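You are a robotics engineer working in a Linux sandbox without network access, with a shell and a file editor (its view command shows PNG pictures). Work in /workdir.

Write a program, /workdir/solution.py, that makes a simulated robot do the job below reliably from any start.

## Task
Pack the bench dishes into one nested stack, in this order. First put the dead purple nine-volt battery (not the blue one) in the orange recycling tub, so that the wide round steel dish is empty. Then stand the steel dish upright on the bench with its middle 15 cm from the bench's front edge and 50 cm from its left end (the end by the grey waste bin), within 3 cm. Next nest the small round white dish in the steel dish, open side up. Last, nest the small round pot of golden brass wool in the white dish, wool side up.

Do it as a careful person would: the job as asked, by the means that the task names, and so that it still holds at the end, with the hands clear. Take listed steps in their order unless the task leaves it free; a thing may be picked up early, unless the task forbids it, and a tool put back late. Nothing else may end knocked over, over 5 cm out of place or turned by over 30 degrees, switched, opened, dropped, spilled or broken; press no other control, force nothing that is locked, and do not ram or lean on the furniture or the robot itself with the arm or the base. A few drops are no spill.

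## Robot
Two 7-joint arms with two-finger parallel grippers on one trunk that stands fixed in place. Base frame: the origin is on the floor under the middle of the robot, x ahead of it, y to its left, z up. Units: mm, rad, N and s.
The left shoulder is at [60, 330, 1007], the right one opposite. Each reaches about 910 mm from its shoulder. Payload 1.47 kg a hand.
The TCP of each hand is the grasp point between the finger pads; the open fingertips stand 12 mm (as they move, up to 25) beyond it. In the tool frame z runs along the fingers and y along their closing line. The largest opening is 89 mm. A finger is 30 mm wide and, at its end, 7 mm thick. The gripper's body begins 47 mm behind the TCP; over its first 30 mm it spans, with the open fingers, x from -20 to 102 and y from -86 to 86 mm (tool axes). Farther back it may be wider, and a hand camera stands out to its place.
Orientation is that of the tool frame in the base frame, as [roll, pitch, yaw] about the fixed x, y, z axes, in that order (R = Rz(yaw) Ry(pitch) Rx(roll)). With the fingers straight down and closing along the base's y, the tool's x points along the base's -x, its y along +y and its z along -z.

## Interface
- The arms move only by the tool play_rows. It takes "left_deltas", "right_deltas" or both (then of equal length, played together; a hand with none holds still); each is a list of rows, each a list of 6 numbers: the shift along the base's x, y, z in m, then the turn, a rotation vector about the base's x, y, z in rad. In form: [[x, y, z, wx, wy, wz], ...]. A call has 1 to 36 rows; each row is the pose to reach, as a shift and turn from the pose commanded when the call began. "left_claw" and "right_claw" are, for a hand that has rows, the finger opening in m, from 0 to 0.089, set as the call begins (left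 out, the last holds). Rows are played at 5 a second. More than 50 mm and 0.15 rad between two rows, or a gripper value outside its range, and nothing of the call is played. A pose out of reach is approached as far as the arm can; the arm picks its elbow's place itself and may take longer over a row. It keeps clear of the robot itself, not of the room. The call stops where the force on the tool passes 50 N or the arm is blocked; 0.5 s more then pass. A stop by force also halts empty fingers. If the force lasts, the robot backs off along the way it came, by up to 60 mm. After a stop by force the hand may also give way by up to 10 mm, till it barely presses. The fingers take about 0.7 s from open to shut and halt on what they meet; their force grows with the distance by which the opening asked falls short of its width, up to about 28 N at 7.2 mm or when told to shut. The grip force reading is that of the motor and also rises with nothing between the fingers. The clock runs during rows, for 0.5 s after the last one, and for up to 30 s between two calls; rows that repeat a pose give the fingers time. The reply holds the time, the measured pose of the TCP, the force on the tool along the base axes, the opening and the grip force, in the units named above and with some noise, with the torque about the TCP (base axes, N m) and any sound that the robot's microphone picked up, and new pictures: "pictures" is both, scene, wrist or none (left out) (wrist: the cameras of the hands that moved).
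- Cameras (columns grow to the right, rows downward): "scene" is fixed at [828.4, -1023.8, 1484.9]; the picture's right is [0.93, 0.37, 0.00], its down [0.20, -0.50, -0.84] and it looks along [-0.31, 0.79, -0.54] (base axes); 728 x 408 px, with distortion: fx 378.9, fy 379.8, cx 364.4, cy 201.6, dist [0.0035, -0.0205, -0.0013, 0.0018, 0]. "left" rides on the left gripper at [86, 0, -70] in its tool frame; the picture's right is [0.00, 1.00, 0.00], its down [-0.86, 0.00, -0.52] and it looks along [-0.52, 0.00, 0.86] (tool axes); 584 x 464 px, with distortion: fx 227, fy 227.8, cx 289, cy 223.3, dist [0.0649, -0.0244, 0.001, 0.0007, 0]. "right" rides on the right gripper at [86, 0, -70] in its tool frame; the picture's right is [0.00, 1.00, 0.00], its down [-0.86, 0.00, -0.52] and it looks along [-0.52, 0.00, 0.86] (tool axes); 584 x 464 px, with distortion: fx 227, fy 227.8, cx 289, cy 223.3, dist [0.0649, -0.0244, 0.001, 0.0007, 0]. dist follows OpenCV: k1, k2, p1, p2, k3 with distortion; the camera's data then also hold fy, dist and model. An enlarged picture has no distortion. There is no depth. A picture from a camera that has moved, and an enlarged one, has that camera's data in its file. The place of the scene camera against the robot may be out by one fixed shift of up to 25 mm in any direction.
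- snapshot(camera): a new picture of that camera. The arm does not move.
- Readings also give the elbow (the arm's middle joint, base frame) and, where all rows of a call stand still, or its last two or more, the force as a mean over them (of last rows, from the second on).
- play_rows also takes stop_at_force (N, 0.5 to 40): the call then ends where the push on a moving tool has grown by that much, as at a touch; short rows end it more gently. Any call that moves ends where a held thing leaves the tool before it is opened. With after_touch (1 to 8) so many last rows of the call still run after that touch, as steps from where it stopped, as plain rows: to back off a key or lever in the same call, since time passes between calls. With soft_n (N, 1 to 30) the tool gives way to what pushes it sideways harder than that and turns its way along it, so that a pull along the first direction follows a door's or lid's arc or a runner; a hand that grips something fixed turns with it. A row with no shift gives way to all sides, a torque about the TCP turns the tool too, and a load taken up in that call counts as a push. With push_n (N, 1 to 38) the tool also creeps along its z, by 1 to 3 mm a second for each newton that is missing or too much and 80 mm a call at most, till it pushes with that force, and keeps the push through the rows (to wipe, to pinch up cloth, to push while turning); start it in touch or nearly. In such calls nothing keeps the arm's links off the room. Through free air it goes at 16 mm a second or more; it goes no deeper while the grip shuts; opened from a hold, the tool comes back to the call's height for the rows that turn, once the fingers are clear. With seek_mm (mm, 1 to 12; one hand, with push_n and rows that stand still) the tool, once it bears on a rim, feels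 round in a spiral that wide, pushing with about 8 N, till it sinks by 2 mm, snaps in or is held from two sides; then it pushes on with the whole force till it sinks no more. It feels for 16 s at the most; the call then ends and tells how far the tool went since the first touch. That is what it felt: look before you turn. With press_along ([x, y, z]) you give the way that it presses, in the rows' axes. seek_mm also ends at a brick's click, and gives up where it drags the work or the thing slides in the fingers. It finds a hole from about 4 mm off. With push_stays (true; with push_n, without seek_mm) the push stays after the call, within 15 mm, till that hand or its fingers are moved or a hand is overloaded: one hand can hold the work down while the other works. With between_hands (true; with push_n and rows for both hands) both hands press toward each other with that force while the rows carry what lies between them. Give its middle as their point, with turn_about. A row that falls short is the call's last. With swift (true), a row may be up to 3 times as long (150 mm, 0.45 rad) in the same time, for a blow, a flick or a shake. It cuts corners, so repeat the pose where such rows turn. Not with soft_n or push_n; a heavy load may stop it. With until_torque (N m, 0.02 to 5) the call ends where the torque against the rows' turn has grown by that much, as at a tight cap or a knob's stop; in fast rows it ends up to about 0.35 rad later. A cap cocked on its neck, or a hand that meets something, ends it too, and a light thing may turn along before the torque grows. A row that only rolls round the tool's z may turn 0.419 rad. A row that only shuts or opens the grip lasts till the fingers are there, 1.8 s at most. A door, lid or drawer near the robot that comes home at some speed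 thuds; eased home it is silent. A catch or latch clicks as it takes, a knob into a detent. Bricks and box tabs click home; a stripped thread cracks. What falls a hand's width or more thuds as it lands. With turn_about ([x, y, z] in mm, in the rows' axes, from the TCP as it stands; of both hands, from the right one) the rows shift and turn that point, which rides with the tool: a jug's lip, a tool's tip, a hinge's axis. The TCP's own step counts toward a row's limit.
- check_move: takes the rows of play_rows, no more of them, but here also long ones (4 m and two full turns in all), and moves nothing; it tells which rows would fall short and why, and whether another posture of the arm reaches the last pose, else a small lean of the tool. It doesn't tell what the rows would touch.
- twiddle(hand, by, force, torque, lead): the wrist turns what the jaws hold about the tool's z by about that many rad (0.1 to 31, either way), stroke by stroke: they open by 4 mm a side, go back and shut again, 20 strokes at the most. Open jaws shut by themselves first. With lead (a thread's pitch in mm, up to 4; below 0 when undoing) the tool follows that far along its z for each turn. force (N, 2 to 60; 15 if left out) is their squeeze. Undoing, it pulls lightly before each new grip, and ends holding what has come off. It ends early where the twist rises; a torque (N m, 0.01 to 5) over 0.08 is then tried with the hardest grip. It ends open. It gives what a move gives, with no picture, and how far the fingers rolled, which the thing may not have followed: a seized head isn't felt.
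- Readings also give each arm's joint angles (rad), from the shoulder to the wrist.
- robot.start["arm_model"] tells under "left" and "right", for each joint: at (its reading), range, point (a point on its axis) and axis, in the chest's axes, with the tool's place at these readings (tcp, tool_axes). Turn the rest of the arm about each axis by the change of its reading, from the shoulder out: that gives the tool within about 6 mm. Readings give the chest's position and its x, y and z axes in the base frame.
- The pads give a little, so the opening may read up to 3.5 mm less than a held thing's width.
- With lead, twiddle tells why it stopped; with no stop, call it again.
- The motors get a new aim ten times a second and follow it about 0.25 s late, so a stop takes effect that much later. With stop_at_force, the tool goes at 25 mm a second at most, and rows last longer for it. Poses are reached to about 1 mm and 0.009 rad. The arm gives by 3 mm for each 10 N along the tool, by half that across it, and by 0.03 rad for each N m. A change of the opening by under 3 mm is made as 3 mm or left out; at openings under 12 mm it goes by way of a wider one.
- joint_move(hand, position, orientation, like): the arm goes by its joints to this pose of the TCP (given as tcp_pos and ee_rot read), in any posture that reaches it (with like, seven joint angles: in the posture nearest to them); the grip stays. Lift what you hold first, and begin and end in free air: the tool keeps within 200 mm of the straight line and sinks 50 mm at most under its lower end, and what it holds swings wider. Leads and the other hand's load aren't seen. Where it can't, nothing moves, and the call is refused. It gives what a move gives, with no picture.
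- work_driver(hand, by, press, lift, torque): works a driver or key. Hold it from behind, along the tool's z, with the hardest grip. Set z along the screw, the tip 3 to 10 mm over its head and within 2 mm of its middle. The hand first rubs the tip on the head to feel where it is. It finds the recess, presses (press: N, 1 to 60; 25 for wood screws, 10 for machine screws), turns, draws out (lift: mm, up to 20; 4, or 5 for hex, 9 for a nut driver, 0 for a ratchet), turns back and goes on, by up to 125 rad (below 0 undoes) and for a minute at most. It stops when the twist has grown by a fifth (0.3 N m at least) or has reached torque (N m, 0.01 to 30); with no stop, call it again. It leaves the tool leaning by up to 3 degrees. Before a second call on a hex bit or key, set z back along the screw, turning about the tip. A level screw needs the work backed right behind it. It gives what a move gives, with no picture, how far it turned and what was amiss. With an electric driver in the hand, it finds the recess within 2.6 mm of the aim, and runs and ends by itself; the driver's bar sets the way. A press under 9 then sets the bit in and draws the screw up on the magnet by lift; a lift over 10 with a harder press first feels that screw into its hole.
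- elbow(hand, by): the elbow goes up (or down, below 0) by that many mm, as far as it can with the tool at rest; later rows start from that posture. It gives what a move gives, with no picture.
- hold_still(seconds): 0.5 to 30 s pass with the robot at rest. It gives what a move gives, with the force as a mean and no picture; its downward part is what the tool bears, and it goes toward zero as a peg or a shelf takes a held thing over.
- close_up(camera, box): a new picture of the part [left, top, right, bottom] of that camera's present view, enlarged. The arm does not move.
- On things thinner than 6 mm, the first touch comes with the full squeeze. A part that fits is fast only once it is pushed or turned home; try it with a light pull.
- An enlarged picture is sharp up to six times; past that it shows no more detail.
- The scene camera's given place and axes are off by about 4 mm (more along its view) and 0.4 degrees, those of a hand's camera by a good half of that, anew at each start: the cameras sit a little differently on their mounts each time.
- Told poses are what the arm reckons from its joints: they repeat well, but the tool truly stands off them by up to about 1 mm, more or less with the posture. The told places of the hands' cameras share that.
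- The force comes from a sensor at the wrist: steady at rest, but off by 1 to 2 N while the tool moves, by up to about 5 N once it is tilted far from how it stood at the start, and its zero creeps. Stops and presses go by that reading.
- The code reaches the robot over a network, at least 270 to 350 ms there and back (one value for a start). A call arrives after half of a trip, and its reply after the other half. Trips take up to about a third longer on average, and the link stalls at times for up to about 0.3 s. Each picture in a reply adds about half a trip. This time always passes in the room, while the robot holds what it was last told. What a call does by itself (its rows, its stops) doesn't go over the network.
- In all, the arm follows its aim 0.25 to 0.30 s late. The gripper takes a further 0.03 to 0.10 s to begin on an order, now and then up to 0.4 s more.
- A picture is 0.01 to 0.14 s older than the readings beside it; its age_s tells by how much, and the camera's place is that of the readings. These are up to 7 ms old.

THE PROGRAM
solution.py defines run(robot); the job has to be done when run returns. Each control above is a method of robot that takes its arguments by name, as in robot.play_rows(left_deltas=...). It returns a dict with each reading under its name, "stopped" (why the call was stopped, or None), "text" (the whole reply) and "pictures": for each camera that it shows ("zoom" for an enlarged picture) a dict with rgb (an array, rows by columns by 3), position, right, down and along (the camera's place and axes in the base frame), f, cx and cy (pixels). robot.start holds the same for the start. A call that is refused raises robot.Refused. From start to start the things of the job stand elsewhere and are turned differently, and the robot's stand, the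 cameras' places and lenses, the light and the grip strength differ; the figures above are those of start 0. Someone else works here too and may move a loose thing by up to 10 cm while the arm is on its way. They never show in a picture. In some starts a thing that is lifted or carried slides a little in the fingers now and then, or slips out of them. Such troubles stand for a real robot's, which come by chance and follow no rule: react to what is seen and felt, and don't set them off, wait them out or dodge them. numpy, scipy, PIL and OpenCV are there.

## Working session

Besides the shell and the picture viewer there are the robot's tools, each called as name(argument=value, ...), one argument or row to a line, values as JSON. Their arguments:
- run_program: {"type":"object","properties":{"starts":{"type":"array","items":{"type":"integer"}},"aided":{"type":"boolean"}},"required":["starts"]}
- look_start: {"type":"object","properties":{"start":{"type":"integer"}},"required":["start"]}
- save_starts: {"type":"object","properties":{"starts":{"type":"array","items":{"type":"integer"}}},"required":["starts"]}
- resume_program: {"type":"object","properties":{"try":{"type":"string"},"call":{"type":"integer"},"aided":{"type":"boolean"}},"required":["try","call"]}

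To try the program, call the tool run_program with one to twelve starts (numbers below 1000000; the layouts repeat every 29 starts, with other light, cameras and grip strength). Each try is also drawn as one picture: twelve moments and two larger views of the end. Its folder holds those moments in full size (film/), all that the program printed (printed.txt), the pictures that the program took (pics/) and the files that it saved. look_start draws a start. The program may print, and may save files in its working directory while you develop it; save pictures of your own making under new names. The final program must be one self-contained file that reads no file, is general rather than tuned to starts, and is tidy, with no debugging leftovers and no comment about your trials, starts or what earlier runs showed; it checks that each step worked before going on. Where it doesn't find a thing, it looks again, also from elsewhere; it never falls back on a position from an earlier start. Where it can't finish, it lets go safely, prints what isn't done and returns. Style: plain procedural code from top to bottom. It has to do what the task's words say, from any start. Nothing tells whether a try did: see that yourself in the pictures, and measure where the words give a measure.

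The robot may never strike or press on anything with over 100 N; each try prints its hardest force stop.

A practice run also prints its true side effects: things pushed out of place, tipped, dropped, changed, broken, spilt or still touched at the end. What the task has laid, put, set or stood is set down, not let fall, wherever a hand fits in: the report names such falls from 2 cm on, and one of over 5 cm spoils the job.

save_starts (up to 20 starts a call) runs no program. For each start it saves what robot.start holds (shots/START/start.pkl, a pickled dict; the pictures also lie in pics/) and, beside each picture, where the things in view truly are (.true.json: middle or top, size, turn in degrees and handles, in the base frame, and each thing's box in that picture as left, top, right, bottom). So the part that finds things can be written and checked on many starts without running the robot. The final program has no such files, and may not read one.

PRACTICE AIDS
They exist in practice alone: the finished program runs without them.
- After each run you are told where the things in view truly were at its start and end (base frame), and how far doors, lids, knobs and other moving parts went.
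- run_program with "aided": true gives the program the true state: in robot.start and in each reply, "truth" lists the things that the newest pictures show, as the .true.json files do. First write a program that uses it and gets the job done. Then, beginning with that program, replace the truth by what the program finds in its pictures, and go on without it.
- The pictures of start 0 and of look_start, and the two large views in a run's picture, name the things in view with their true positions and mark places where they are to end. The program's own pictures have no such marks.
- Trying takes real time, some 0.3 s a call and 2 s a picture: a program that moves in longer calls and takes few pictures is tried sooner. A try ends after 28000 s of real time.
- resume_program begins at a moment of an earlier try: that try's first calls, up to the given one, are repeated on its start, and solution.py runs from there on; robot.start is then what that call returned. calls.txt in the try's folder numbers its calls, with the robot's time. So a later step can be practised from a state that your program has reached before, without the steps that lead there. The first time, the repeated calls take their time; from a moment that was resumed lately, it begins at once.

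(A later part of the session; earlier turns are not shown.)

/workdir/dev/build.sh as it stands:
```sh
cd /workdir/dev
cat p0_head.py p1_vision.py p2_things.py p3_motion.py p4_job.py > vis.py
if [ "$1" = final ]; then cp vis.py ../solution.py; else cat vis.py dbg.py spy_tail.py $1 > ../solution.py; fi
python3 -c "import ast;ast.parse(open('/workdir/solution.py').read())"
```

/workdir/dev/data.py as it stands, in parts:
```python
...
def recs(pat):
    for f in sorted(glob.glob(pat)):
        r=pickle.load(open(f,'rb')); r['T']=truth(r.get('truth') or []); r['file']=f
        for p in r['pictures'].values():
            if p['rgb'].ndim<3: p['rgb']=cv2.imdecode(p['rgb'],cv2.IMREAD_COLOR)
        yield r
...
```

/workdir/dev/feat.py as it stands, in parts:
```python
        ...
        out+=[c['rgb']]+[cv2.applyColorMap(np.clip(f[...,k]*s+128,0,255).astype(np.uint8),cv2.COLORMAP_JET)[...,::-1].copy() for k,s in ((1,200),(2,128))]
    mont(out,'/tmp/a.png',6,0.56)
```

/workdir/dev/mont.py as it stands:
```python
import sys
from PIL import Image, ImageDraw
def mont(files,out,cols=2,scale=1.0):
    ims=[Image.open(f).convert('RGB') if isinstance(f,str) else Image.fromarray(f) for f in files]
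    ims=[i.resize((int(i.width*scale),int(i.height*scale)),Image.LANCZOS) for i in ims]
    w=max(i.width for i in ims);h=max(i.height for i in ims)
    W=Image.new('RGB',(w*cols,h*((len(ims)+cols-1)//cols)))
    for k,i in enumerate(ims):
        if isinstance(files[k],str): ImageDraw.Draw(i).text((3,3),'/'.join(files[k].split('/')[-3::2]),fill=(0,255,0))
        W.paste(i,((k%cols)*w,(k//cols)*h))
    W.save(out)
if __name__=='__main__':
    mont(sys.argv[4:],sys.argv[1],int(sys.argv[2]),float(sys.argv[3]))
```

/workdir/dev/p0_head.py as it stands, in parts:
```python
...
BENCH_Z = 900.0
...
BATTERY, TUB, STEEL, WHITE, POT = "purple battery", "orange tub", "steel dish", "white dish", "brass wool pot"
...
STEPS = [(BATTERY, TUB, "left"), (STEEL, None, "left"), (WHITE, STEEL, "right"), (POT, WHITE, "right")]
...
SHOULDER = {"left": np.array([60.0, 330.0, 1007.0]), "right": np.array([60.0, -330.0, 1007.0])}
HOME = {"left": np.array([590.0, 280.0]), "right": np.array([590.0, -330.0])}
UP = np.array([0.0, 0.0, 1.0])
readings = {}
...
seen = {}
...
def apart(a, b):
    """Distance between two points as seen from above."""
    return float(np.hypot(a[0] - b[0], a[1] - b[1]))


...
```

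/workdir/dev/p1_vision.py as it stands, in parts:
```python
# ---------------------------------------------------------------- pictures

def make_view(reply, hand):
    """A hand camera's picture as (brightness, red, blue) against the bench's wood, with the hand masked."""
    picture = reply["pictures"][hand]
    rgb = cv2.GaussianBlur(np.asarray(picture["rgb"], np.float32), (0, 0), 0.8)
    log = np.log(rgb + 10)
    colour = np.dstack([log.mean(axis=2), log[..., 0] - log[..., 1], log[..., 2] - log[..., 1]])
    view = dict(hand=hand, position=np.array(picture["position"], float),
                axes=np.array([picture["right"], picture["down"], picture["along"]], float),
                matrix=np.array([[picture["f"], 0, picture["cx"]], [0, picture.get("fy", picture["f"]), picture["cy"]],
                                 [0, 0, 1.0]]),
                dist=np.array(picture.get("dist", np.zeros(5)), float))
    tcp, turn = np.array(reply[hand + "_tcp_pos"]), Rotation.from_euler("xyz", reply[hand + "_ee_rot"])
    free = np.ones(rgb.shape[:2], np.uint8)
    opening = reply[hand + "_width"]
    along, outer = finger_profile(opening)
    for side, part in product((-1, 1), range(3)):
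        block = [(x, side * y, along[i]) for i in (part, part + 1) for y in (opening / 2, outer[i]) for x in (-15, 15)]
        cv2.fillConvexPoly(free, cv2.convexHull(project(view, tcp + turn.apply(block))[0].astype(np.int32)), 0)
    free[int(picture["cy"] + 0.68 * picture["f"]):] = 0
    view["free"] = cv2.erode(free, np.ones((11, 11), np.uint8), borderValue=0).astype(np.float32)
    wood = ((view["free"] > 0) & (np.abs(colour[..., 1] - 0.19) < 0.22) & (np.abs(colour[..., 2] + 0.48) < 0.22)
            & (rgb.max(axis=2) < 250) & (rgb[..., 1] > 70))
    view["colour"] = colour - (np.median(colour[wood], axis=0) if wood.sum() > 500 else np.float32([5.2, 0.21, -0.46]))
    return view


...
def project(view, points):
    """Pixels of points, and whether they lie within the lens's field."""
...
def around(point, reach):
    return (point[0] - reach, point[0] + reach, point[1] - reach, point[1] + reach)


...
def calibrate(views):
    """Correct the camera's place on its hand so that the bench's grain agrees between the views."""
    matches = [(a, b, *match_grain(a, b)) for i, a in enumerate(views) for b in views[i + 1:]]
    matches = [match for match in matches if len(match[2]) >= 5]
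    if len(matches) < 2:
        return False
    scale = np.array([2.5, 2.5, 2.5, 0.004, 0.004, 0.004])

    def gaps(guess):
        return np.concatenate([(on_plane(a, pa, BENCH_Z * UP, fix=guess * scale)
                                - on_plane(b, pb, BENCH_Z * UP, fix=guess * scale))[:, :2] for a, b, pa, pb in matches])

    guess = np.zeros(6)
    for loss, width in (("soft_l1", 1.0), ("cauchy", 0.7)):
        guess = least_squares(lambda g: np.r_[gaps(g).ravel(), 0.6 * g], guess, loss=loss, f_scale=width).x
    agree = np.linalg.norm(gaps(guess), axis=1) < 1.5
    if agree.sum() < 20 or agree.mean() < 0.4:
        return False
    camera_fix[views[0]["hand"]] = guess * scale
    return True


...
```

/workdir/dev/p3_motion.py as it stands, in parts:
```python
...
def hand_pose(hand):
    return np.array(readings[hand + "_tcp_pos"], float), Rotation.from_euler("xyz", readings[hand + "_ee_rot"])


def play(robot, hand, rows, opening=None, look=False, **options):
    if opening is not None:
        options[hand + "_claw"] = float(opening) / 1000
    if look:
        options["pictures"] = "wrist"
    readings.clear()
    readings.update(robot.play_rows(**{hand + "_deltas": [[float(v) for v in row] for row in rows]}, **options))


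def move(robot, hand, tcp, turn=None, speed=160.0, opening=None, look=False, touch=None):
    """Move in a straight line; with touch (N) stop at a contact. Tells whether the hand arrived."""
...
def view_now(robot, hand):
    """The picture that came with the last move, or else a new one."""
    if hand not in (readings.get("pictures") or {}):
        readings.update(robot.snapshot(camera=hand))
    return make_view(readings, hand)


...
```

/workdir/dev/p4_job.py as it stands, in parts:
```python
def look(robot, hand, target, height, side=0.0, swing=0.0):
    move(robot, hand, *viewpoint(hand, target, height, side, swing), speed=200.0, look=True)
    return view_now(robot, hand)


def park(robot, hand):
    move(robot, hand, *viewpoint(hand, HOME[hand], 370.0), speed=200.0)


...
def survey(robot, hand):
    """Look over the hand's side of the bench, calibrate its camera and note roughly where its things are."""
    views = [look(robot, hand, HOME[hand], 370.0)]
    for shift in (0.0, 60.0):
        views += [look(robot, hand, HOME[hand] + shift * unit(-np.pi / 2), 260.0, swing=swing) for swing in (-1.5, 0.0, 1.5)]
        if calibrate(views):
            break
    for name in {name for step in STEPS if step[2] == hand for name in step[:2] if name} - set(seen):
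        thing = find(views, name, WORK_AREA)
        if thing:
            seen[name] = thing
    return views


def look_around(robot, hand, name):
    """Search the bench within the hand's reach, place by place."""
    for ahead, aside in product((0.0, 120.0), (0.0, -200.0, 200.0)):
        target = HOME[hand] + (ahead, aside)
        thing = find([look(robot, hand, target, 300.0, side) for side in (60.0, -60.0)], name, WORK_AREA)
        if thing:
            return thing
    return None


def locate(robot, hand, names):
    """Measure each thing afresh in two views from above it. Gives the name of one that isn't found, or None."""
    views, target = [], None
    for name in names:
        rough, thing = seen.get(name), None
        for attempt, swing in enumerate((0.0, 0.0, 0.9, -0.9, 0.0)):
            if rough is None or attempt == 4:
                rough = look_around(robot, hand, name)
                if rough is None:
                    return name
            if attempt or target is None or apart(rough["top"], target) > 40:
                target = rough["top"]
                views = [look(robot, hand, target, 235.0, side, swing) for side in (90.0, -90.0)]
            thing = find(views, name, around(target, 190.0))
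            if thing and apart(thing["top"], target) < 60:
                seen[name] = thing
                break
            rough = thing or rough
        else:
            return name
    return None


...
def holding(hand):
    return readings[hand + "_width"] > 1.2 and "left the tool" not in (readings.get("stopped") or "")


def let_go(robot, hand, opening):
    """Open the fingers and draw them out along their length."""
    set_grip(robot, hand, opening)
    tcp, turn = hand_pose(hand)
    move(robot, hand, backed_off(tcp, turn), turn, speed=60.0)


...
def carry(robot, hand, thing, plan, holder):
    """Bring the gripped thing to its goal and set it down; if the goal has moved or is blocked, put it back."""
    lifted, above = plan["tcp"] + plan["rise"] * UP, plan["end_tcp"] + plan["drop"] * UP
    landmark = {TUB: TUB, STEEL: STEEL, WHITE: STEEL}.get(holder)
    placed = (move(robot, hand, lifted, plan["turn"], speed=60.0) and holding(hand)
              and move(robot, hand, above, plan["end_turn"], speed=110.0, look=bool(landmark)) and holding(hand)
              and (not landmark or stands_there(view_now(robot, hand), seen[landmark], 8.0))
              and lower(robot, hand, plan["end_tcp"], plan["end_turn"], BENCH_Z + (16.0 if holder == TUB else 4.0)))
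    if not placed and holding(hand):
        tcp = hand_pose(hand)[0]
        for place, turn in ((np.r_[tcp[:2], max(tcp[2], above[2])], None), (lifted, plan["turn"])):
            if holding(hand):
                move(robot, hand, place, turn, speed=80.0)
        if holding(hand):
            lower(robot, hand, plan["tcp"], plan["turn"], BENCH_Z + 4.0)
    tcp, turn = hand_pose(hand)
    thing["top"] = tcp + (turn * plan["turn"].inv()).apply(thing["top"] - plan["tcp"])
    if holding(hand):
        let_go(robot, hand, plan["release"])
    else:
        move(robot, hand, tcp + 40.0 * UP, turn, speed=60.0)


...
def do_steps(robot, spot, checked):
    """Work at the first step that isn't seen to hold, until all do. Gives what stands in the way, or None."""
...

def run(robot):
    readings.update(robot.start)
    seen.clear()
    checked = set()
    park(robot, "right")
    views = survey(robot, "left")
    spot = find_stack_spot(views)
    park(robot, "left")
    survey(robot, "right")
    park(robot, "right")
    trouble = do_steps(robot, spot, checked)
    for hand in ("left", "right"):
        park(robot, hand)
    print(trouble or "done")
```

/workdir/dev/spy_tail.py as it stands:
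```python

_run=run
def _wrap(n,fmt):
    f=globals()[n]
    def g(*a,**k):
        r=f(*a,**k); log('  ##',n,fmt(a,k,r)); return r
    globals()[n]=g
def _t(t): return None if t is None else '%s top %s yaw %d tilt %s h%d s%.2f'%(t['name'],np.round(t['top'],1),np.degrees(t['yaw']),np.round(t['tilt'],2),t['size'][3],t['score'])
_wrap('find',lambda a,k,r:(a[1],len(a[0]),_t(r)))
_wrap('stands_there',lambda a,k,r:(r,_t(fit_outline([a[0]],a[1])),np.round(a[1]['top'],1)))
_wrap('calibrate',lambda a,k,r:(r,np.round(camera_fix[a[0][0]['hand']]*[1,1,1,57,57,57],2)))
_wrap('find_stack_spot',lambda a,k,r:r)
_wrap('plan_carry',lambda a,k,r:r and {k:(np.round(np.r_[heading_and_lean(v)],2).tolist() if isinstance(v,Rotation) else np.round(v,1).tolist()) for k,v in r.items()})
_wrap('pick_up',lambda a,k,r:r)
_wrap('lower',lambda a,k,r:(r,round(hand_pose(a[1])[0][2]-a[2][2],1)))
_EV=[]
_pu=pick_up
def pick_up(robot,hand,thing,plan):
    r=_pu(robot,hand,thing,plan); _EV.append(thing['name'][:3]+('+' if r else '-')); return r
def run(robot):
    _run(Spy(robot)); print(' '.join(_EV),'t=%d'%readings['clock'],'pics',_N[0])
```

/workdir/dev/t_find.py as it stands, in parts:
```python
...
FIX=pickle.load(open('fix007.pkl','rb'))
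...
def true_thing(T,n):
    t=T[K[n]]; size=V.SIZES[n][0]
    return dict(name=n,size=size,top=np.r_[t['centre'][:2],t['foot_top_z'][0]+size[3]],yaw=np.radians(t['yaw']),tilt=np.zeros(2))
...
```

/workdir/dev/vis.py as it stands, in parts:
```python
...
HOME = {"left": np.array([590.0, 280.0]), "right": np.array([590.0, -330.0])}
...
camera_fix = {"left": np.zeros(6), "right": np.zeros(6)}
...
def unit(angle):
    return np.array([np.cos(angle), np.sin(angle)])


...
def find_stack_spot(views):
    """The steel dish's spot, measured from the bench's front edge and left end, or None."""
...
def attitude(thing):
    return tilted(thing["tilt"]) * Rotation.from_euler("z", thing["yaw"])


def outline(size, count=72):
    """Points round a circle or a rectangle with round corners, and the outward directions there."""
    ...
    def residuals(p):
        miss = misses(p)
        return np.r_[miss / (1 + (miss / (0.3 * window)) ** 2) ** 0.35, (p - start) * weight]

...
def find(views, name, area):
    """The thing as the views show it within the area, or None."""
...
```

```bash
cd /workdir/dev; python3 - <<'E'
s=open('p1_vision.py').read()
a=s.index('    guess = np.zeros(6)\n'); b=s.index('    agree =')
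s=s[:a]+'''    def residuals(guess, width):
        gap = gaps(guess).ravel()
        return np.r_[gap / np.sqrt(1 + (gap / width) ** 2), 0.8 * guess]

    guess = np.zeros(6)
    for width in (6.0, 2.5, 1.0):
        guess = least_squares(residuals, guess, args=(width,)).x
'''+s[b:]
open('p1_vision.py','w').write(s)
s=open('p4_job.py').read()
s=s.replace('''    for shift in (0.0, 60.0):
        views += [look(robot, hand, HOME[hand] + shift * unit(-np.pi / 2), 260.0, swing=swing) for swing in (-1.5, 0.0, 1.5)]
''','''    for side in (-60.0, 60.0):
        views += [look(robot, hand, HOME[hand], 260.0, side, swing) for swing in (-1.5, 0.0, 1.5)]
''')
open('p4_job.py','w').write(s)
E
sh build.sh; python3 t_cal.py | grep -v spot; cat > /tmp/t.py <<'E'
import sys; sys.path.insert(0,'/workdir/dev')
from t_find import *
ims=[]
def draw(r,h,v,ths,c,half=130):
    im=r['pictures'][h]['rgb'].copy(); k=3
    u=V.project(v,c)[0]; x0,y0=int(u[0]-half*.7),int(u[1]-half*.7)
    M=np.float32([[k,0,-k*x0],[0,k,-k*y0]]); im=cv2.warpAffine(im,M,(int(half*1.4*k),)*2,flags=cv2.INTER_CUBIC)
    for t in ths:
        if t is None: continue
        for p in V.project(v,t['top']+V.attitude(t).apply(V.outline(t['size'],36)[0]))[0]: cv2.circle(im,(int((p[0]-x0)*k),int((p[1]-y0)*k)),1,(0,255,0),-1)
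    return im
for s in (0,1,16):
    R=list(recs(f'../runs/008_start{s}/rec_*.pkl')); T={}
    for h in ('left','right'):
        V.camera_fix[h]=np.zeros(6)
        rs=[r for r in R[1:] if h in r['pictures'] and r[h+'_tcp_pos'][2]>1035][:8]
        vs=[V.make_view(r,h) for r in rs]
        print(s,h,V.calibrate(vs[:4]),V.camera_fix[h]*[1,1,1,57,57,57],V.calibrate(vs),V.camera_fix[h]*[1,1,1,57,57,57])
        FIX[8,s,h]=V.camera_fix[h].copy()
        if h=='left':
            for n,i in ((V.TUB,4),(V.BATTERY,6)):
                t=true_thing(rs[i]['T'],n); f=V.find(vs[i:i+2],n,V.around(t['top'],190))
                print('   ',n,f and (f['top']-t['top'],f['score'],f['size'][3]))
                ims+=[draw(rs[j],h,vs[j],[f],t['top'],110 if n==V.TUB else 60) for j in (i,i+1)]
pickle.dump(FIX,open('fix008.pkl','wb'))
mont(ims,'/tmp/a.png',4,0.8)
E
python3 /tmp/t.py
```

```text
0 left True [ 1.64  1.48 -3.51 -0.13 -0.1   0.05] True [ 1.68  1.23 -3.79 -0.08 -0.12  0.16]
    orange tub (array([-0.  ,  0.06, -0.25]), np.float64(0.8194444444444444), 60.0)
    purple battery (array([-0.3 , -0.22, -0.42]), np.float64(0.8402777777777778), 44.0)
0 right True [-2.06  0.76 -1.56 -0.17 -0.08 -0.05] True [-2.12  1.02 -1.88 -0.2  -0.03 -0.28]
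1 left True [ 0.74  0.12  0.65  0.12 -0.11 -0.21] True [ 1.16  0.04 -0.12  0.16 -0.14  0.23]
    orange tub (array([-28.87,  -8.3 ,   0.01]), np.float64(0.58), 60.0)
    purple battery (array([-0.1 , -1.27,  0.02]), np.float64(0.9791666666666666), 44.0)
1 right True [ 1.61  5.64  0.82  0.01  0.17 -0.01] True [2.   5.32 1.31 0.04 0.17 0.26]
16 left True [-0.72 -2.99 -1.44 -0.04 -0.29  0.16] True [-0.65 -2.9  -1.55 -0.06 -0.24  0.04]
    orange tub (array([ 0.4 ,  0.9 , -0.02]), np.float64(0.7291666666666666), 60.0)
    purple battery (array([ 0.42,  0.82, -0.35]), np.float64(0.9652777777777778), 44.0)
16 right True [-0.22  2.8   3.73 -0.04  0.03 -0.08] True [-0.23  2.78  3.74 -0.04  0.03 -0.09]Traceback (most recent call last):
  File "/workdir/dev/t_cal.py", line 20, in <module>
    e0=errs(); t=time.time(); ok=V.calibrate(vs[:4]); t=time.time()-t
  File "/workdir/dev/t_cal.py", line 16, in errs
    c=np.r_[r['T'][k]['centre'][:2],r['T'][k]['foot_top_z'][0]+V.ROUND[n]['height']]
                                                               ^^^^^^^
AttributeError: module 'vis' has no attribute 'ROUND'
```

View /tmp/a.png

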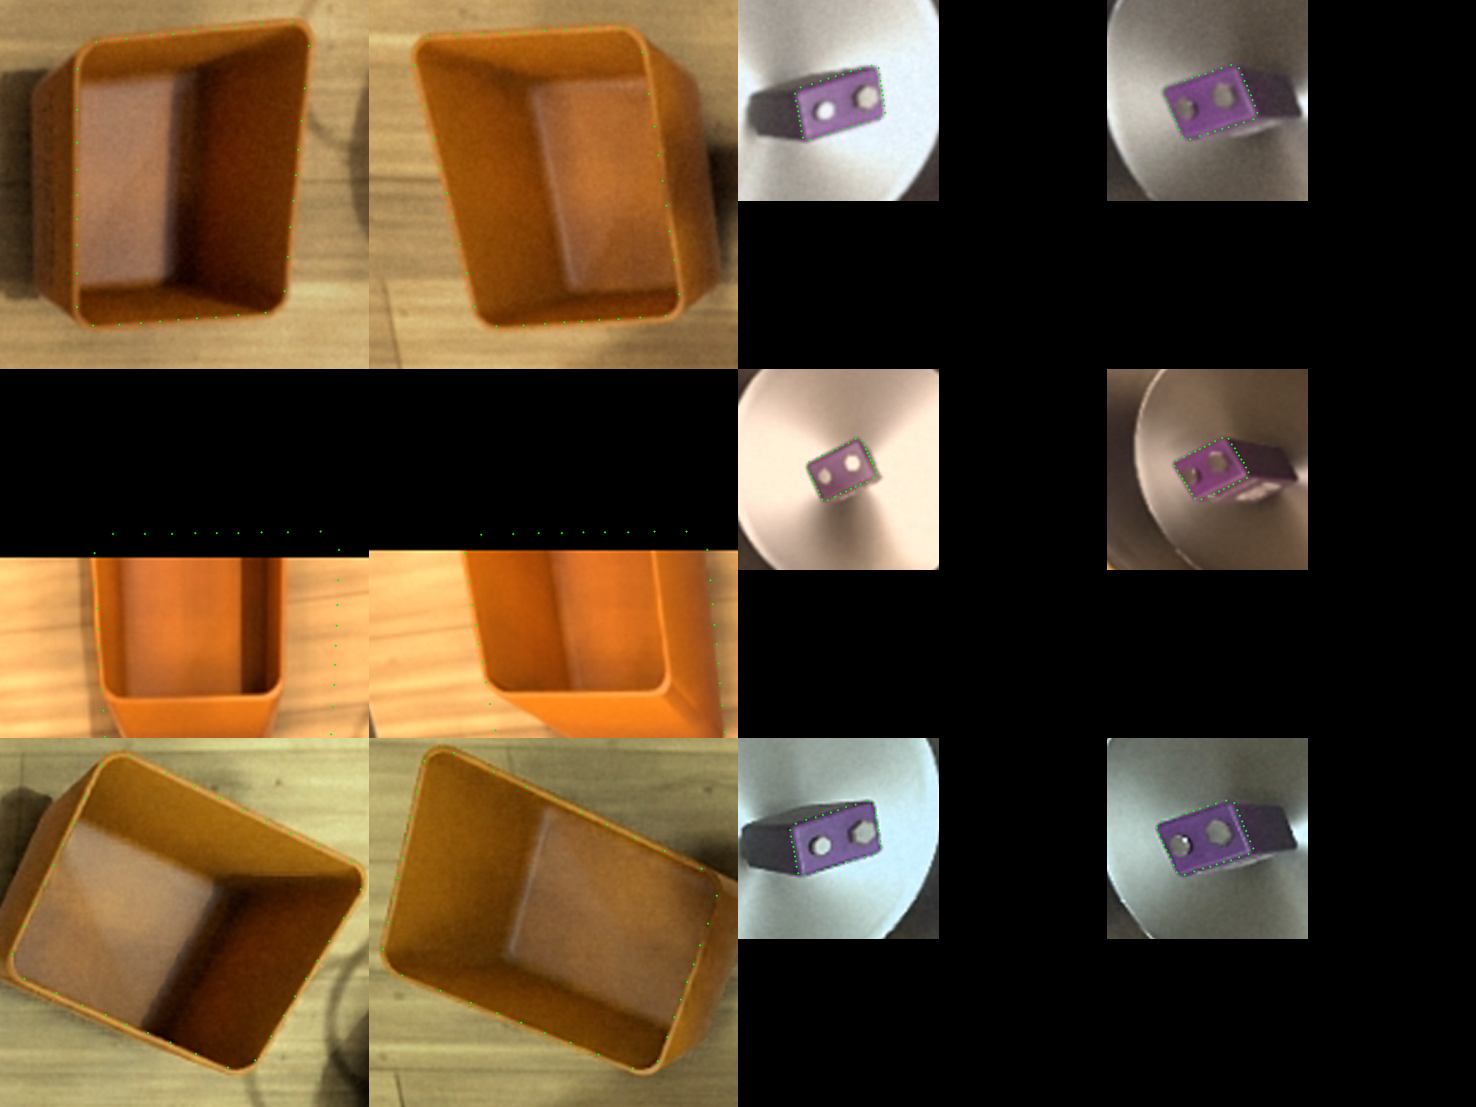

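```bash
cd /workdir/dev; python3 - <<'E'
s=open('p3_motion.py').read()
s=s.replace('''    readings.clear()
    readings.update(robot.play_rows(**{hand + "_deltas": [[float(v) for v in row] for row in rows]}, **options))
''','''    reply = robot.play_rows(**{hand + "_deltas": [[float(v) for v in row] for row in rows]}, **options)
    readings.update(reply, pictures=reply.get("pictures") or {})
''')
s=s.replace('''(readings.get("pictures") or {})''','''readings["pictures"]''')
open('p3_motion.py','w').write(s)
s=open('p4_job.py').read()
s=s.replace('''        rough, thing = seen.get(name), None
        for attempt, swing in enumerate((0.0, 0.0, 0.9, -0.9, 0.0)):
            if rough is None or attempt == 4:
                rough = look_around(robot, hand, name)
                if rough is None:
                    return name
            if attempt or target is None or apart(rough["top"], target) > 40:
                target = rough["top"]
                views = [look(robot, hand, target, 235.0, side, swing) for side in (90.0, -90.0)]
''','''        rough, reach = seen.get(name), 55.0 if name in (TUB, BATTERY) else 90.0
        for attempt, swing in enumerate((0.0, 0.8, -0.8, 0.0, 1.5, -1.5)):
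            if rough is None or attempt == 3:
                rough = look_around(robot, hand, name) or rough
                if rough is None:
                    return name
            if attempt or target is None or apart(rough["top"], target) > 40:
                target = rough["top"]
                views = [look(robot, hand, target, 235.0, side, swing) for side in (reach, -reach)]
''')
s=s.replace('''    return readings[hand + "_width"] > 1.2 and "left the tool" not in (readings.get("stopped") or "")
''','''    return (readings[hand + "_width"] > 1.2 and readings[hand + "_grasp_force"] > 5.0
            and "left the tool" not in (readings["stopped"] or ""))
''')
s=s.replace('''    if holding(hand):
        let_go(robot, hand, plan["release"])
    else:
        move(robot, hand, tcp + 40.0 * UP, turn, speed=60.0)
''','''    let_go(robot, hand, plan["release"])
''')
s=s.replace('''def look_around(''','''def measure_spot(robot, views):
    """Find the steel dish's spot in the views, looking along the bench's edges where they don't suffice."""
    for shift in ((-60.0, 80.0), (-60.0, -120.0), (40.0, 180.0)):
        spot = find_stack_spot(views)
        if spot is not None:
            return spot
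        views = views + [look(robot, "left", HOME["left"] + shift, 340.0)]
    return find_stack_spot(views)


def look_around(''')
s=s[:s.index('def run(robot):')]+'''def do_job(robot, checked):
    """Gives what kept the job from being finished, or None."""
    park(robot, "right")
    spot = measure_spot(robot, survey(robot, "left"))
    if spot is None:
        return "the bench's edges weren't found"
    park(robot, "left")
    survey(robot, "right")
    park(robot, "right")
    return do_steps(robot, spot, checked)


def withdraw(robot, hand):
    """Set down whatever the hand still holds, and take the hand away."""
    if holding(hand):
        tcp, turn = hand_pose(hand)
        move(robot, hand, np.r_[tcp[:2], BENCH_Z + 28.0], turn, speed=20.0, touch=3.0)
        let_go(robot, hand, min(readings[hand + "_width"] + 8.0, 88.0))
    park(robot, hand)


def run(robot):
    readings.update(robot.start, stopped=None)
    seen.clear()
    checked = set()
    try:
        trouble = do_job(robot, checked)
    except robot.Refused as refusal:
        trouble = f"a call was refused ({refusal})"
    for hand in ("left", "right"):
        try:
            withdraw(robot, hand)
        except robot.Refused as refusal:
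            print(f"The {hand} hand couldn't be taken away ({refusal}).")
    if trouble:
        print(f"Stopped because {trouble}. Not done:")
        for name, holder, _ in STEPS:
            if name not in checked:
                print(f"- the {name} " + (f"in the {holder}" if holder else "on its spot"))
    else:
        print("Done: the battery is in the tub, and the three dishes stand nested on their spot.")
'''
open('p4_job.py','w').write(s)
s=open('p0_head.py').read()
s=s.replace('[590.0, 280.0]','[610.0, 280.0]').replace('[590.0, -330.0]','[610.0, -330.0]')
open('p0_head.py','w').write(s)
E
sh build.sh
```

```text
(no output)
```

run_program(
  starts=[1,16,7,20,24,14],
  aided=true,
)

```text
start 1: the program ran to its end; ended at 233 s after 78 calls; force stops 0; side effects: none; picture: runs/009_start1/film.png
truly, at the start (base frame, mm): nine volt battery middle [640.0, 160.0, 938.0], turned -90.0 degrees; battery recycling tub middle [732.0, 337.0, 930.0], turned 176.0 degrees; parts dish middle [640.0, 160.0, 921.0], turned -90.0 degrees; bare bench front top [640.0, -120.0, 900.0], turned -90.0 degrees; oil dish middle [582.0, -186.0, 916.0], turned -169.0 degrees; brass wool pot middle [654.0, -314.0, 913.0], turned 31.0 degrees
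truly, at the end (base frame, mm): battery recycling tub middle [732.0, 336.0, 930.0], turned 176.0 degrees; parts dish middle [641.0, -25.0, 921.0], turned -85.0 degrees; bare bench front top [640.0, -120.0, 900.0], turned -90.0 degrees; oil dish middle [641.0, -25.0, 930.0], turned -167.0 degrees; brass wool pot middle [641.0, -25.0, 934.0], turned 31.0 degrees; solder spool middle [820.0, -330.0, 917.0], turned -150.0 degrees; grimy bridge cover middle [825.0, 200.0, 908.0], turned -78.0 degrees; wiring block middle [830.0, -235.0, 916.0], turned -90.0 degrees; spare pickup middle [830.0, 100.0, 908.0], turned -82.0 degrees; nine volt battery middle [810.0, 35.0, 924.0], turned -90.0 degrees; black probe lead middle [855.0, -152.0, 903.0]
truly, parts that move: cleaner start button slides from 0 (shut) to 3 (open) mm: -0 at the start, -0 to -0 on the way, -0 at the end; heat dial turns from 0 (shut) to 240 (open) degrees: 0 at the start, 0 to 0 on the way, 0 at the end; soldering station switch turns from -22 (shut) to 22 (open) degrees: -22 at the start, -22 to -22 on the way, -22 at the end; ultrasonic cleaner lid turns from 0 (shut) to 98 (open) degrees: -0 at the start, -0 to -0 on the way, -0 at the end; meter dial turns from 0 (shut) to 100 (open) degrees: 0 at the start, 0 to 0 on the way, 0 at the end
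Done: the battery is in the tub, and the three dishes stand nested on their spot.
pur+ pur+ ste+ whi+ bra+ t=233 pics 46

start 16: the program ran to its end; ended at 217 s after 68 calls; force stops 0; side effects: none; picture: runs/009_start16/film.png
truly, at the start (base frame, mm): nine volt battery middle [590.0, 160.0, 938.0], turned -90.0 degrees; battery recycling tub middle [671.0, 336.0, 930.0], turned 67.0 degrees; parts dish middle [590.0, 160.0, 921.0], turned -90.0 degrees; bare bench front top [590.0, -120.0, 900.0], turned -90.0 degrees; oil dish middle [544.0, -316.0, 916.0], turned 74.0 degrees; brass wool pot middle [587.0, -536.0, 913.0], turned 153.0 degrees
truly, at the end (base frame, mm): nine volt battery middle [672.0, 337.0, 928.0], turned -106.0 degrees; battery recycling tub middle [671.0, 336.0, 930.0], turned 67.0 degrees; parts dish middle [590.0, -26.0, 921.0], turned -89.0 degrees; bare bench front top [590.0, -120.0, 900.0], turned -90.0 degrees; oil dish middle [589.0, -28.0, 930.0], turned 74.0 degrees; brass wool pot middle [589.0, -28.0, 934.0], turned 152.0 degrees; solder spool middle [770.0, -330.0, 917.0], turned -150.0 degrees; grimy bridge cover middle [775.0, 200.0, 908.0], turned -78.0 degrees; wiring block middle [780.0, -235.0, 916.0], turned -90.0 degrees; spare pickup middle [780.0, 100.0, 908.0], turned -82.0 degrees; rusty screw middle [851.0, 265.0, 903.0], turned -90.0 degrees; black probe lead middle [805.0, -152.0, 903.0]; nine volt battery middle [760.0, 35.0, 924.0], turned -90.0 degrees; rusty screw middle [860.0, 253.0, 903.0], turned -70.0 degrees; grimy knob middle [850.0, 170.0, 910.0], turned -90.0 degrees; iron cord middle [805.0, -529.0, 906.0]
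truly, parts that move: cleaner start button slides from 0 (shut) to 3 (open) mm: -0 at the start, -0 to -0 on the way, -0 at the end; heat dial turns from 0 (shut) to 240 (open) degrees: 0 at the start, 0 to 0 on the way, 0 at the end; soldering station switch turns from -22 (shut) to 22 (open) degrees: -22 at the start, -22 to -22 on the way, -22 at the end
Done: the battery is in the tub, and the three dishes stand nested on their spot.
pur+ ste+ whi+ bra+ t=217 pics 41

start 7: the program ran to its end; ended at 215 s after 68 calls; force stops 0; side effects: none; picture: runs/009_start7/film.png
truly, at the start (base frame, mm): nine volt battery middle [640.0, 210.0, 938.0], turned -90.0 degrees; battery recycling tub middle [765.0, 425.0, 930.0], turned 120.0 degrees; parts dish middle [640.0, 210.0, 921.0], turned -90.0 degrees; bare bench front top [640.0, -70.0, 900.0], turned -90.0 degrees; oil dish middle [613.0, -173.0, 916.0], turned -95.0 degrees; brass wool pot middle [656.0, -378.0, 913.0], turned 125.0 degrees
truly, at the end (base frame, mm): nine volt battery middle [766.0, 425.0, 928.0], turned -60.0 degrees; battery recycling tub middle [765.0, 425.0, 930.0], turned 120.0 degrees; parts dish middle [639.0, 23.0, 921.0], turned -91.0 degrees; bare bench front top [640.0, -70.0, 900.0], turned -90.0 degrees; oil dish middle [636.0, 20.0, 930.0], turned -96.0 degrees; brass wool pot middle [635.0, 20.0, 934.0], turned 125.0 degrees; grimy bridge cover middle [825.0, 250.0, 908.0], turned -78.0 degrees; solder spool middle [820.0, -280.0, 917.0], turned -150.0 degrees; spare pickup middle [830.0, 150.0, 908.0], turned -82.0 degrees; wiring block middle [830.0, -185.0, 916.0], turned -90.0 degrees; nine volt battery middle [810.0, 85.0, 924.0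], turned -90.0 degrees; iron cord middle [855.0, -479.0, 906.0]; rusty screw middle [901.0, 315.0, 903.0], turned -90.0 degrees; grimy knob middle [900.0, 220.0, 910.0], turned -90.0 degrees
truly, parts that move: cleaner start button slides from 0 (shut) to 3 (open) mm: -0 at the start, -0 to -0 on the way, -0 at the end; heat dial turns from 0 (shut) to 240 (open) degrees: 0 at the start, 0 to 0 on the way, 0 at the end; soldering station switch turns from -22 (shut) to 22 (open) degrees: -22 at the start, -22 to -22 on the way, -22 at the end; ultrasonic cleaner lid turns from 0 (shut) to 98 (open) degrees: -0 at the start, -0 to -0 on the way, -0 at the end
Done: the battery is in the tub, and the three dishes stand nested on their spot.
pur+ ste+ whi+ bra+ t=214 pics 41

start 20: the program ran to its end; ended at 360 s after 129 calls; force stops 0; side effects: none; picture: runs/009_start20/film.png
truly, at the start (base frame, mm): nine volt battery middle [540.0, 160.0, 938.0], turned -90.0 degrees; battery recycling tub middle [450.0, 326.0, 930.0], turned -126.0 degrees; parts dish middle [540.0, 160.0, 921.0], turned -90.0 degrees; bare bench front top [540.0, -120.0, 900.0], turned -90.0 degrees; oil dish middle [512.0, -202.0, 916.0], turned -141.0 degrees; brass wool pot middle [456.0, -422.0, 913.0], turned -52.0 degrees; nine volt battery middle [710.0, 35.0, 924.0], turned -90.0 degrees
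truly, at the end (base frame, mm): nine volt battery middle [542.0, 156.0, 938.0], turned -96.0 degrees; battery recycling tub middle [450.0, 326.0, 930.0], turned -126.0 degrees; parts dish middle [540.0, 160.0, 921.0], turned -90.0 degrees; bare bench front top [540.0, -120.0, 900.0], turned -90.0 degrees; oil dish middle [512.0, -202.0, 916.0], turned -141.0 degrees; brass wool pot middle [456.0, -422.0, 913.0], turned -52.0 degrees; solder spool middle [720.0, -330.0, 917.0], turned -150.0 degrees; grimy bridge cover middle [725.0, 200.0, 908.0], turned -78.0 degrees; wiring block middle [730.0, -235.0, 916.0], turned -90.0 degrees; spare pickup middle [730.0, 100.0, 908.0], turned -82.0 degrees; grimy knob middle [800.0, 170.0, 910.0], turned -90.0 degrees; black probe lead middle [755.0, -152.0, 903.0]; nine volt battery middle [710.0, 35.0, 924.0], turned -90.0 degrees; iron cord middle [755.0, -529.0, 906.0]; soldering iron middle [919.0, -418.0, 943.0], turned -90.0 degrees; red probe lead middle [753.0, -55.0, 903.0]
truly, parts that move: cleaner start button slides from 0 (shut) to 3 (open) mm: -0 at the start, -0 to -0 on the way, -0 at the end; ultrasonic cleaner lid turns from 0 (shut) to 98 (open) degrees: -0 at the start, -0 to -0 on the way, -0 at the end; heat dial turns from 0 (shut) to 240 (open) degrees: 0 at the start, 0 to 0 on the way, 0 at the end; soldering station switch turns from -22 (shut) to 22 (open) degrees: -22 at the start, -22 to -22 on the way, -22 at the end
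Stopped because the purple battery didn't come to its place in 8 tries. Not done:
- the purple battery in the orange tub
- the steel dish on its spot
- the white dish in the steel dish
- the brass wool pot in the white dish
pur+ pur+ pur+ pur+ pur+ pur+ pur+ pur+ t=360 pics 61

start 24: the program ran to its end; ended at 240 s after 78 calls; force stops 0; side effects: none; picture: runs/009_start24/film.png
truly, at the start (base frame, mm): nine volt battery middle [590.0, 110.0, 938.0], turned -90.0 degrees; battery recycling tub middle [713.0, 258.0, 930.0], turned 68.0 degrees; parts dish middle [590.0, 110.0, 921.0], turned -90.0 degrees; bare bench front top [590.0, -170.0, 900.0], turned -90.0 degrees; oil dish middle [563.0, -364.0, 916.0], turned -122.0 degrees; brass wool pot middle [598.0, -506.0, 913.0], turned 131.0 degrees
truly, at the end (base frame, mm): battery recycling tub middle [713.0, 258.0, 930.0], turned 68.0 degrees; parts dish middle [591.0, -78.0, 921.0], turned -90.0 degrees; bare bench front top [590.0, -170.0, 900.0], turned -90.0 degrees; oil dish middle [588.0, -78.0, 930.0], turned -120.0 degrees; brass wool pot middle [588.0, -78.0, 934.0], turned 135.0 degrees; solder spool middle [770.0, -380.0, 917.0], turned -150.0 degrees; wiring block middle [780.0, -285.0, 916.0], turned -90.0 degrees; grimy bridge cover middle [775.0, 150.0, 908.0], turned -78.0 degrees; black probe lead middle [805.0, -202.0, 903.0]; spare pickup middle [780.0, 50.0, 908.0], turned -82.0 degrees; red probe lead middle [803.0, -106.0, 903.0]; grimy knob middle [850.0, 120.0, 910.0], turned -90.0 degrees; nine volt battery middle [760.0, -15.0, 924.0], turned -90.0 degrees; iron cord middle [805.0, -579.0, 906.0]
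truly, parts that move: cleaner start button slides from 0 (shut) to 3 (open) mm: -0 at the start, -0 to -0 on the way, -0 at the end; heat dial turns from 0 (shut) to 240 (open) degrees: 0 at the start, 0 to 0 on the way, 0 at the end; ultrasonic cleaner lid turns from 0 (shut) to 98 (open) degrees: -0 at the start, -0 to -0 on the way, -0 at the end; meter dial turns from 0 (shut) to 100 (open) degrees: 0 at the start, 0 to 0 on the way, 0 at the end; soldering station switch turns from -22 (shut) to 22 (open) degrees: -22 at the start, -22 to -22 on the way, -22 at the end
Done: the battery is in the tub, and the three dishes stand nested on their spot.
pur+ ste+ whi+ bra+ bra+ t=239 pics 47

start 14: the program ran to its end; ended at 216 s after 68 calls; force stops 0; side effects: none; picture: runs/009_start14/film.png
truly, at the start (base frame, mm): nine volt battery middle [640.0, 210.0, 938.0], turned -90.0 degrees; battery recycling tub middle [604.0, 470.0, 930.0], turned 175.0 degrees; parts dish middle [640.0, 210.0, 921.0], turned -90.0 degrees; bare bench front top [640.0, -70.0, 900.0], turned -90.0 degrees; oil dish middle [618.0, -134.0, 916.0], turned 171.0 degrees; brass wool pot middle [717.0, -463.0, 913.0], turned 157.0 degrees
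truly, at the end (base frame, mm): nine volt battery middle [605.0, 470.0, 928.0], turned -1.0 degrees; battery recycling tub middle [604.0, 470.0, 930.0], turned 175.0 degrees; parts dish middle [638.0, 22.0, 921.0], turned -90.0 degrees; bare bench front top [640.0, -70.0, 900.0], turned -90.0 degrees; oil dish middle [634.0, 19.0, 930.0], turned 170.0 degrees; brass wool pot middle [635.0, 19.0, 934.0], turned 158.0 degrees; grimy bridge cover middle [825.0, 250.0, 908.0], turned -78.0 degrees; solder spool middle [820.0, -280.0, 917.0], turned -150.0 degrees; spare pickup middle [830.0, 150.0, 908.0], turned -82.0 degrees; wiring block middle [830.0, -185.0, 916.0], turned -90.0 degrees; nine volt battery middle [810.0, 85.0, 924.0], turned -90.0 degrees; iron cord middle [855.0, -479.0, 906.0]; rusty screw middle [901.0, 315.0, 903.0], turned -90.0 degrees; grimy knob middle [900.0, 220.0, 910.0], turned -90.0 degrees
truly, parts that move: cleaner start button slides from 0 (shut) to 3 (open) mm: -0 at the start, -0 to -0 on the way, -0 at the end; heat dial turns from 0 (shut) to 240 (open) degrees: 0 at the start, 0 to 0 on the way, 0 at the end; soldering station switch turns from -22 (shut) to 22 (open) degrees: -22 at the start, -22 to -22 on the way, -22 at the end; meter dial turns from 0 (shut) to 100 (open) degrees: 0 at the start, 0 to 0 on the way, 0 at the end
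Done: the battery is in the tub, and the three dishes stand nested on their spot.
pur+ ste+ whi+ bra+ t=215 pics 41
```

```bash
cd /workdir; grep "##" runs/009_start20/log.txt | cut -c1-230 | sed -n 1,22p; echo; grep -A14 "pick_up True" runs/009_start1/log.txt | cut -c1-190 | head -15; echo; grep -A12 "pick_up True" runs/009_start24/log.txt | cut -c1-190 | tail -28 | head -14; for s in 1 16 7 24 14; do grep "## stands_there\|## lower\|stack_spot" runs/009_start$s/log.txt | sed -E 's/.*stands_there \((True|False), .(...).* s([0-9.]+).*/\2:\3/; s/.*lower.*float64\((.*)\)\)/low:\1/; s/.*stack_spot//' | tr '\n' ' '; echo; done
cat > /tmp/v.py <<'E'
import sys; sys.path.insert(0,'/workdir/dev')
from data import *
ims=[]
for n in sys.argv[2:]:
    r=next(recs('/workdir/runs/%s/rec_%03d.pkl'%(sys.argv[1],int(n))))
    im=list(r['pictures'].values())[0]['rgb'].copy(); cv2.putText(im,n,(5,25),0,0.9,(0,255,0),2); ims.append(im)
mont(ims,'/tmp/a.png',min(3,len(ims)),1 if len(ims)<4 else .8)
E
grep -B2 "stands_there (False" runs/009_start20/log.txt | grep pic | head -2
```

```text
  ## calibrate (True, array([ 0.33, -0.58, -0.38,  0.03,  0.06, -0.  ]))
  ## find ('steel dish', 4, 'steel dish top [539.7 160.5 941. ] yaw -23 tilt [-0.  0.] h41 s0.91')
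  ## find ('purple battery', 4, 'purple battery top [540.3 161.4 958. ] yaw 88 tilt [0. 0.] h44 s0.89')
  ## find ('orange tub', 4, 'orange tub top [450.3 326.1 959.9] yaw 54 tilt [-0.  0.] h60 s0.66')
  ## find_stack_spot [545.11345808 -29.2547762 ]
  ## calibrate (True, array([-0.47,  1.69,  2.07, -0.05,  0.1 , -0.08]))
  ## find ('brass wool pot', 4, 'brass wool pot top [ 455.3 -421.2  926. ] yaw 37 tilt [0. 0.] h26 s0.96')
  ## find ('white dish', 4, 'white dish top [ 511.5 -201.4  929.9] yaw -30 tilt [0. 0.] h30 s1.00')
  ## find ('orange tub', 2, 'orange tub top [449.5 325.6 959.5] yaw 54 tilt [-0.  0.] h60 s0.91')
  ## find ('purple battery', 2, 'purple battery top [539.3 159.4 957.5] yaw 89 tilt [-0. -0.] h44 s0.97')
  ## plan_carry {'tcp': [535.6, 159.4, 960.1], 'turn': [-0.01, 0.15, -0.0], 'width': 26.0, 'opening': 48.0, 'release': 31.0, 'cost': 0.6, 'rise': 66.0, 'drop': 76.0, 'end_tcp': [446.3, 327.4, 950.0], 'end_turn': [-0.53, 0.13, -0.0
  ## stands_there (True, 'purple battery top [539.5 159.5 957.4] yaw 90 tilt [ 0. -0.] h44 s0.67', array([539.3, 159.4, 957.5]))
  ## pick_up True
  ## stands_there (False, 'orange tub top [456.9 320.3 959.5] yaw 54 tilt [0. 0.] h60 s0.72', array([449.5, 325.6, 959.5]))
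  ## lower (np.True_, np.float64(-0.1))
  ## find ('orange tub', 2, 'orange tub top [449.5 325.6 959.5] yaw 54 tilt [-0. -0.] h60 s0.92')
  ## find ('purple battery', 2, 'purple battery top [540.6 158.8 957.6] yaw 88 tilt [-0. -0.] h44 s0.97')
  ## plan_carry {'tcp': [536.9, 158.9, 960.1], 'turn': [-0.03, 0.15, -0.0], 'width': 26.0, 'opening': 48.0, 'release': 31.0, 'cost': 0.6, 'rise': 65.9, 'drop': 76.0, 'end_tcp': [446.3, 327.6, 950.1], 'end_turn': [-0.55, 0.13, -0.0
  ## stands_there (True, 'purple battery top [541.5 158.7 957.5] yaw 90 tilt [0. 0.] h44 s0.78', array([540.6, 158.8, 957.6]))
  ## pick_up True
  ## stands_there (False, 'orange tub top [457.2 320.5 959.5] yaw 54 tilt [ 0. -0.] h60 s0.74', array([449.5, 325.6, 959.5]))
  ## lower (np.True_, np.float64(0.2))

  ## pick_up True
t74.7 left n8 at [635.5, 159.8, 1007.9] F [-0.5, -0.2, 0.1] w 0.0 g 22.1 j7 0.276 stopped in row 5 (left hand): the held thing left the tool; the comman 
        true nine volt battery [639.0, 160.0, 938.0] -90.0 0
t76.7 left n4 at [635.7, 159.8, 1007.7] F [-0.4, 0.3, 0.0] w 30.8 g 0.1 j7 0.276  
t78.6 left n5 at [630.0, 160.4, 1042.7] F [-0.2, 0.0, 0.1] w 30.8 g 0.0 j7 0.279  
t81.1 left n8 at [670.1, 390.8, 1042.2] F [-0.6, 0.1, 0.2] w 30.8 g 0.0 j7 -0.168  pic 15
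t83.1 left n5 at [671.2, 280.4, 1042.9] F [-0.5, 0.5, 0.2] w 30.8 g 0.1 j7 0.066  pic 16
  ## find ('orange tub', 2, 'orange tub top [732.2 336.8 959.9] yaw 175 tilt [0. 0.] h60 s0.90')
t85.5 left n5 at [595.6, 230.0, 1042.9] F [-0.5, 0.4, 0.1] w 30.8 g 0.0 j7 -0.136  pic 17
t87.5 left n5 at [564.9, 124.5, 1041.9] F [-0.6, 0.1, 0.4] w 30.8 g 0.0 j7 0.129  pic 18
  ## find ('purple battery', 2, 'purple battery top [639.2 159.4 957.8] yaw 89 tilt [0. 0.] h44 s1.00')
  ## plan_carry {'tcp': [635.5, 159.4, 960.4], 'turn': [-0.01, 0.15, -0.0], 'width': 26.0, 'opening': 48.0, 'release': 31.0, 'cost': 1.9, 'rise': 66.2, 'drop': 76.0, 'end_tcp': [728.5, 336.8
t90.4 left n6 at [630.2, 160.0, 997.3] F [-0.4, 0.0, 0.3] w 48.0 g 0.0 j7 0.293  pic 19
  ## stands_there (True, 'purple battery top [639.7 159.6 957.8] yaw 90 tilt [ 0. -0.] h44 s0.79', array([639.2, 159.4, 957.8]))
t93.3 left n9 at [635.4, 159.8, 960.3] F [-0.4, 0.0, 0.3] w 48.0 g 0.0 j7 0.293  

--
  ## pick_up True
t190.5 right n8 at [593.8, -505.9, 998.1] F [0.2, 0.4, -0.5] w 0.0 g 20.5 j7 -0.038 stopped in row 8 (right hand): the held thing left the tool; the comma 
        true brass wool pot [599.0, -503.0, 913.0] 135.0 0
t192.7 right n4 at [593.5, -506.3, 998.2] F [0.4, -0.1, -0.6] w 69.3 g 0.0 j7 -0.038  
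t194.6 right n5 at [588.9, -504.3, 1032.8] F [0.4, -0.3, -0.5] w 69.3 g 0.1 j7 -0.031  
t198.4 right n15 at [496.4, -23.0, 1042.9] F [0.4, 0.5, -0.3] w 69.3 g 0.1 j7 0.223  pic 39
t200.8 right n7 at [574.8, -186.9, 1042.6] F [0.1, 0.5, -0.8] w 69.3 g 0.1 j7 -0.237  pic 40
  ## find ('steel dish', 2, 'steel dish top [591.  -78.4 941.2] yaw 9 tilt [ 0. -0.] h41 s0.83')
  ## find ('white dish', 2, 'white dish top [587.4 -78.7 944.3] yaw 29 tilt [ 0. -0.] h30 s0.91')
t204.2 right n10 at [566.5, -401.7, 1043.0] F [0.5, 0.0, -0.3] w 69.3 g 0.1 j7 0.244  pic 41
t206.6 right n7 at [509.9, -573.3, 1042.5] F [0.5, 0.1, -0.7] w 69.3 g 0.0 j7 -0.194  pic 42
  ## find ('brass wool pot', 2, 'brass wool pot top [ 597.8 -504.3  926.3] yaw 7 tilt [0. 0.] h26 s0.90')
  ## plan_carry {'tcp': [597.8, -504.3, 934.3], 'turn': [-0.31, -0.0, -0.0], 'width': 64.0, 'opening': 86.0, 'release': 69.0, 'cost': 1.8, 'rise': 64.0, 'drop': 43.0, 'end_tcp': [587.4, -78.
 [643.39978453 -29.38967379] pur:0.85 pur:0.79 ora:0.77 low:0.3 ste:0.97 ste:0.80 low:12.3 whi:1.00 whi:0.98 ste:0.66 low:5.2 bra:1.00 bra:0.95 ste:0.82 low:2.7 
 [594.74087055 -26.9326775 ] pur:0.72 ora:0.67 low:0.1 ste:0.98 ste:0.81 low:12.1 whi:1.00 whi:1.00 ste:0.67 low:1.0 bra:0.99 bra:0.98 ste:0.86 low:2.2 
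 [643.9305277   21.96483927] pur:1.00 ora:0.79 low:0.4 ste:0.97 ste:0.89 low:13.3 whi:1.00 whi:0.98 ste:0.61 low:1.0 bra:1.00 bra:1.00 ste:0.79 low:2.6 
 [595.70302511 -78.57349471] pur:0.90 ora:0.80 low:0.0 ste:0.93 ste:0.67 low:11.7 whi:1.00 whi:1.00 ste:0.61 low:-0.6 bra:1.00 bra:1.00 bra:1.00 bra:1.00 ste:0.79 low:7.2 
 [643.7760628   20.44426174] pur:0.92 ora:0.79 low:-0.1 ste:0.98 ste:0.81 low:11.4 whi:0.98 whi:0.95 ste:0.63 low:1.0 bra:1.00 bra:0.95 ste:0.73 low:2.8 
t77.7 left n11 at [446.0, 327.5, 1025.9] F [0.0, 0.0, -0.4] w 26.2 g 24.8 j7 -0.552  pic 15
t113.9 left n11 at [446.0, 327.9, 1025.9] F [-0.2, -0.1, -0.4] w 26.2 g 24.8 j7 -0.576  pic 21
```

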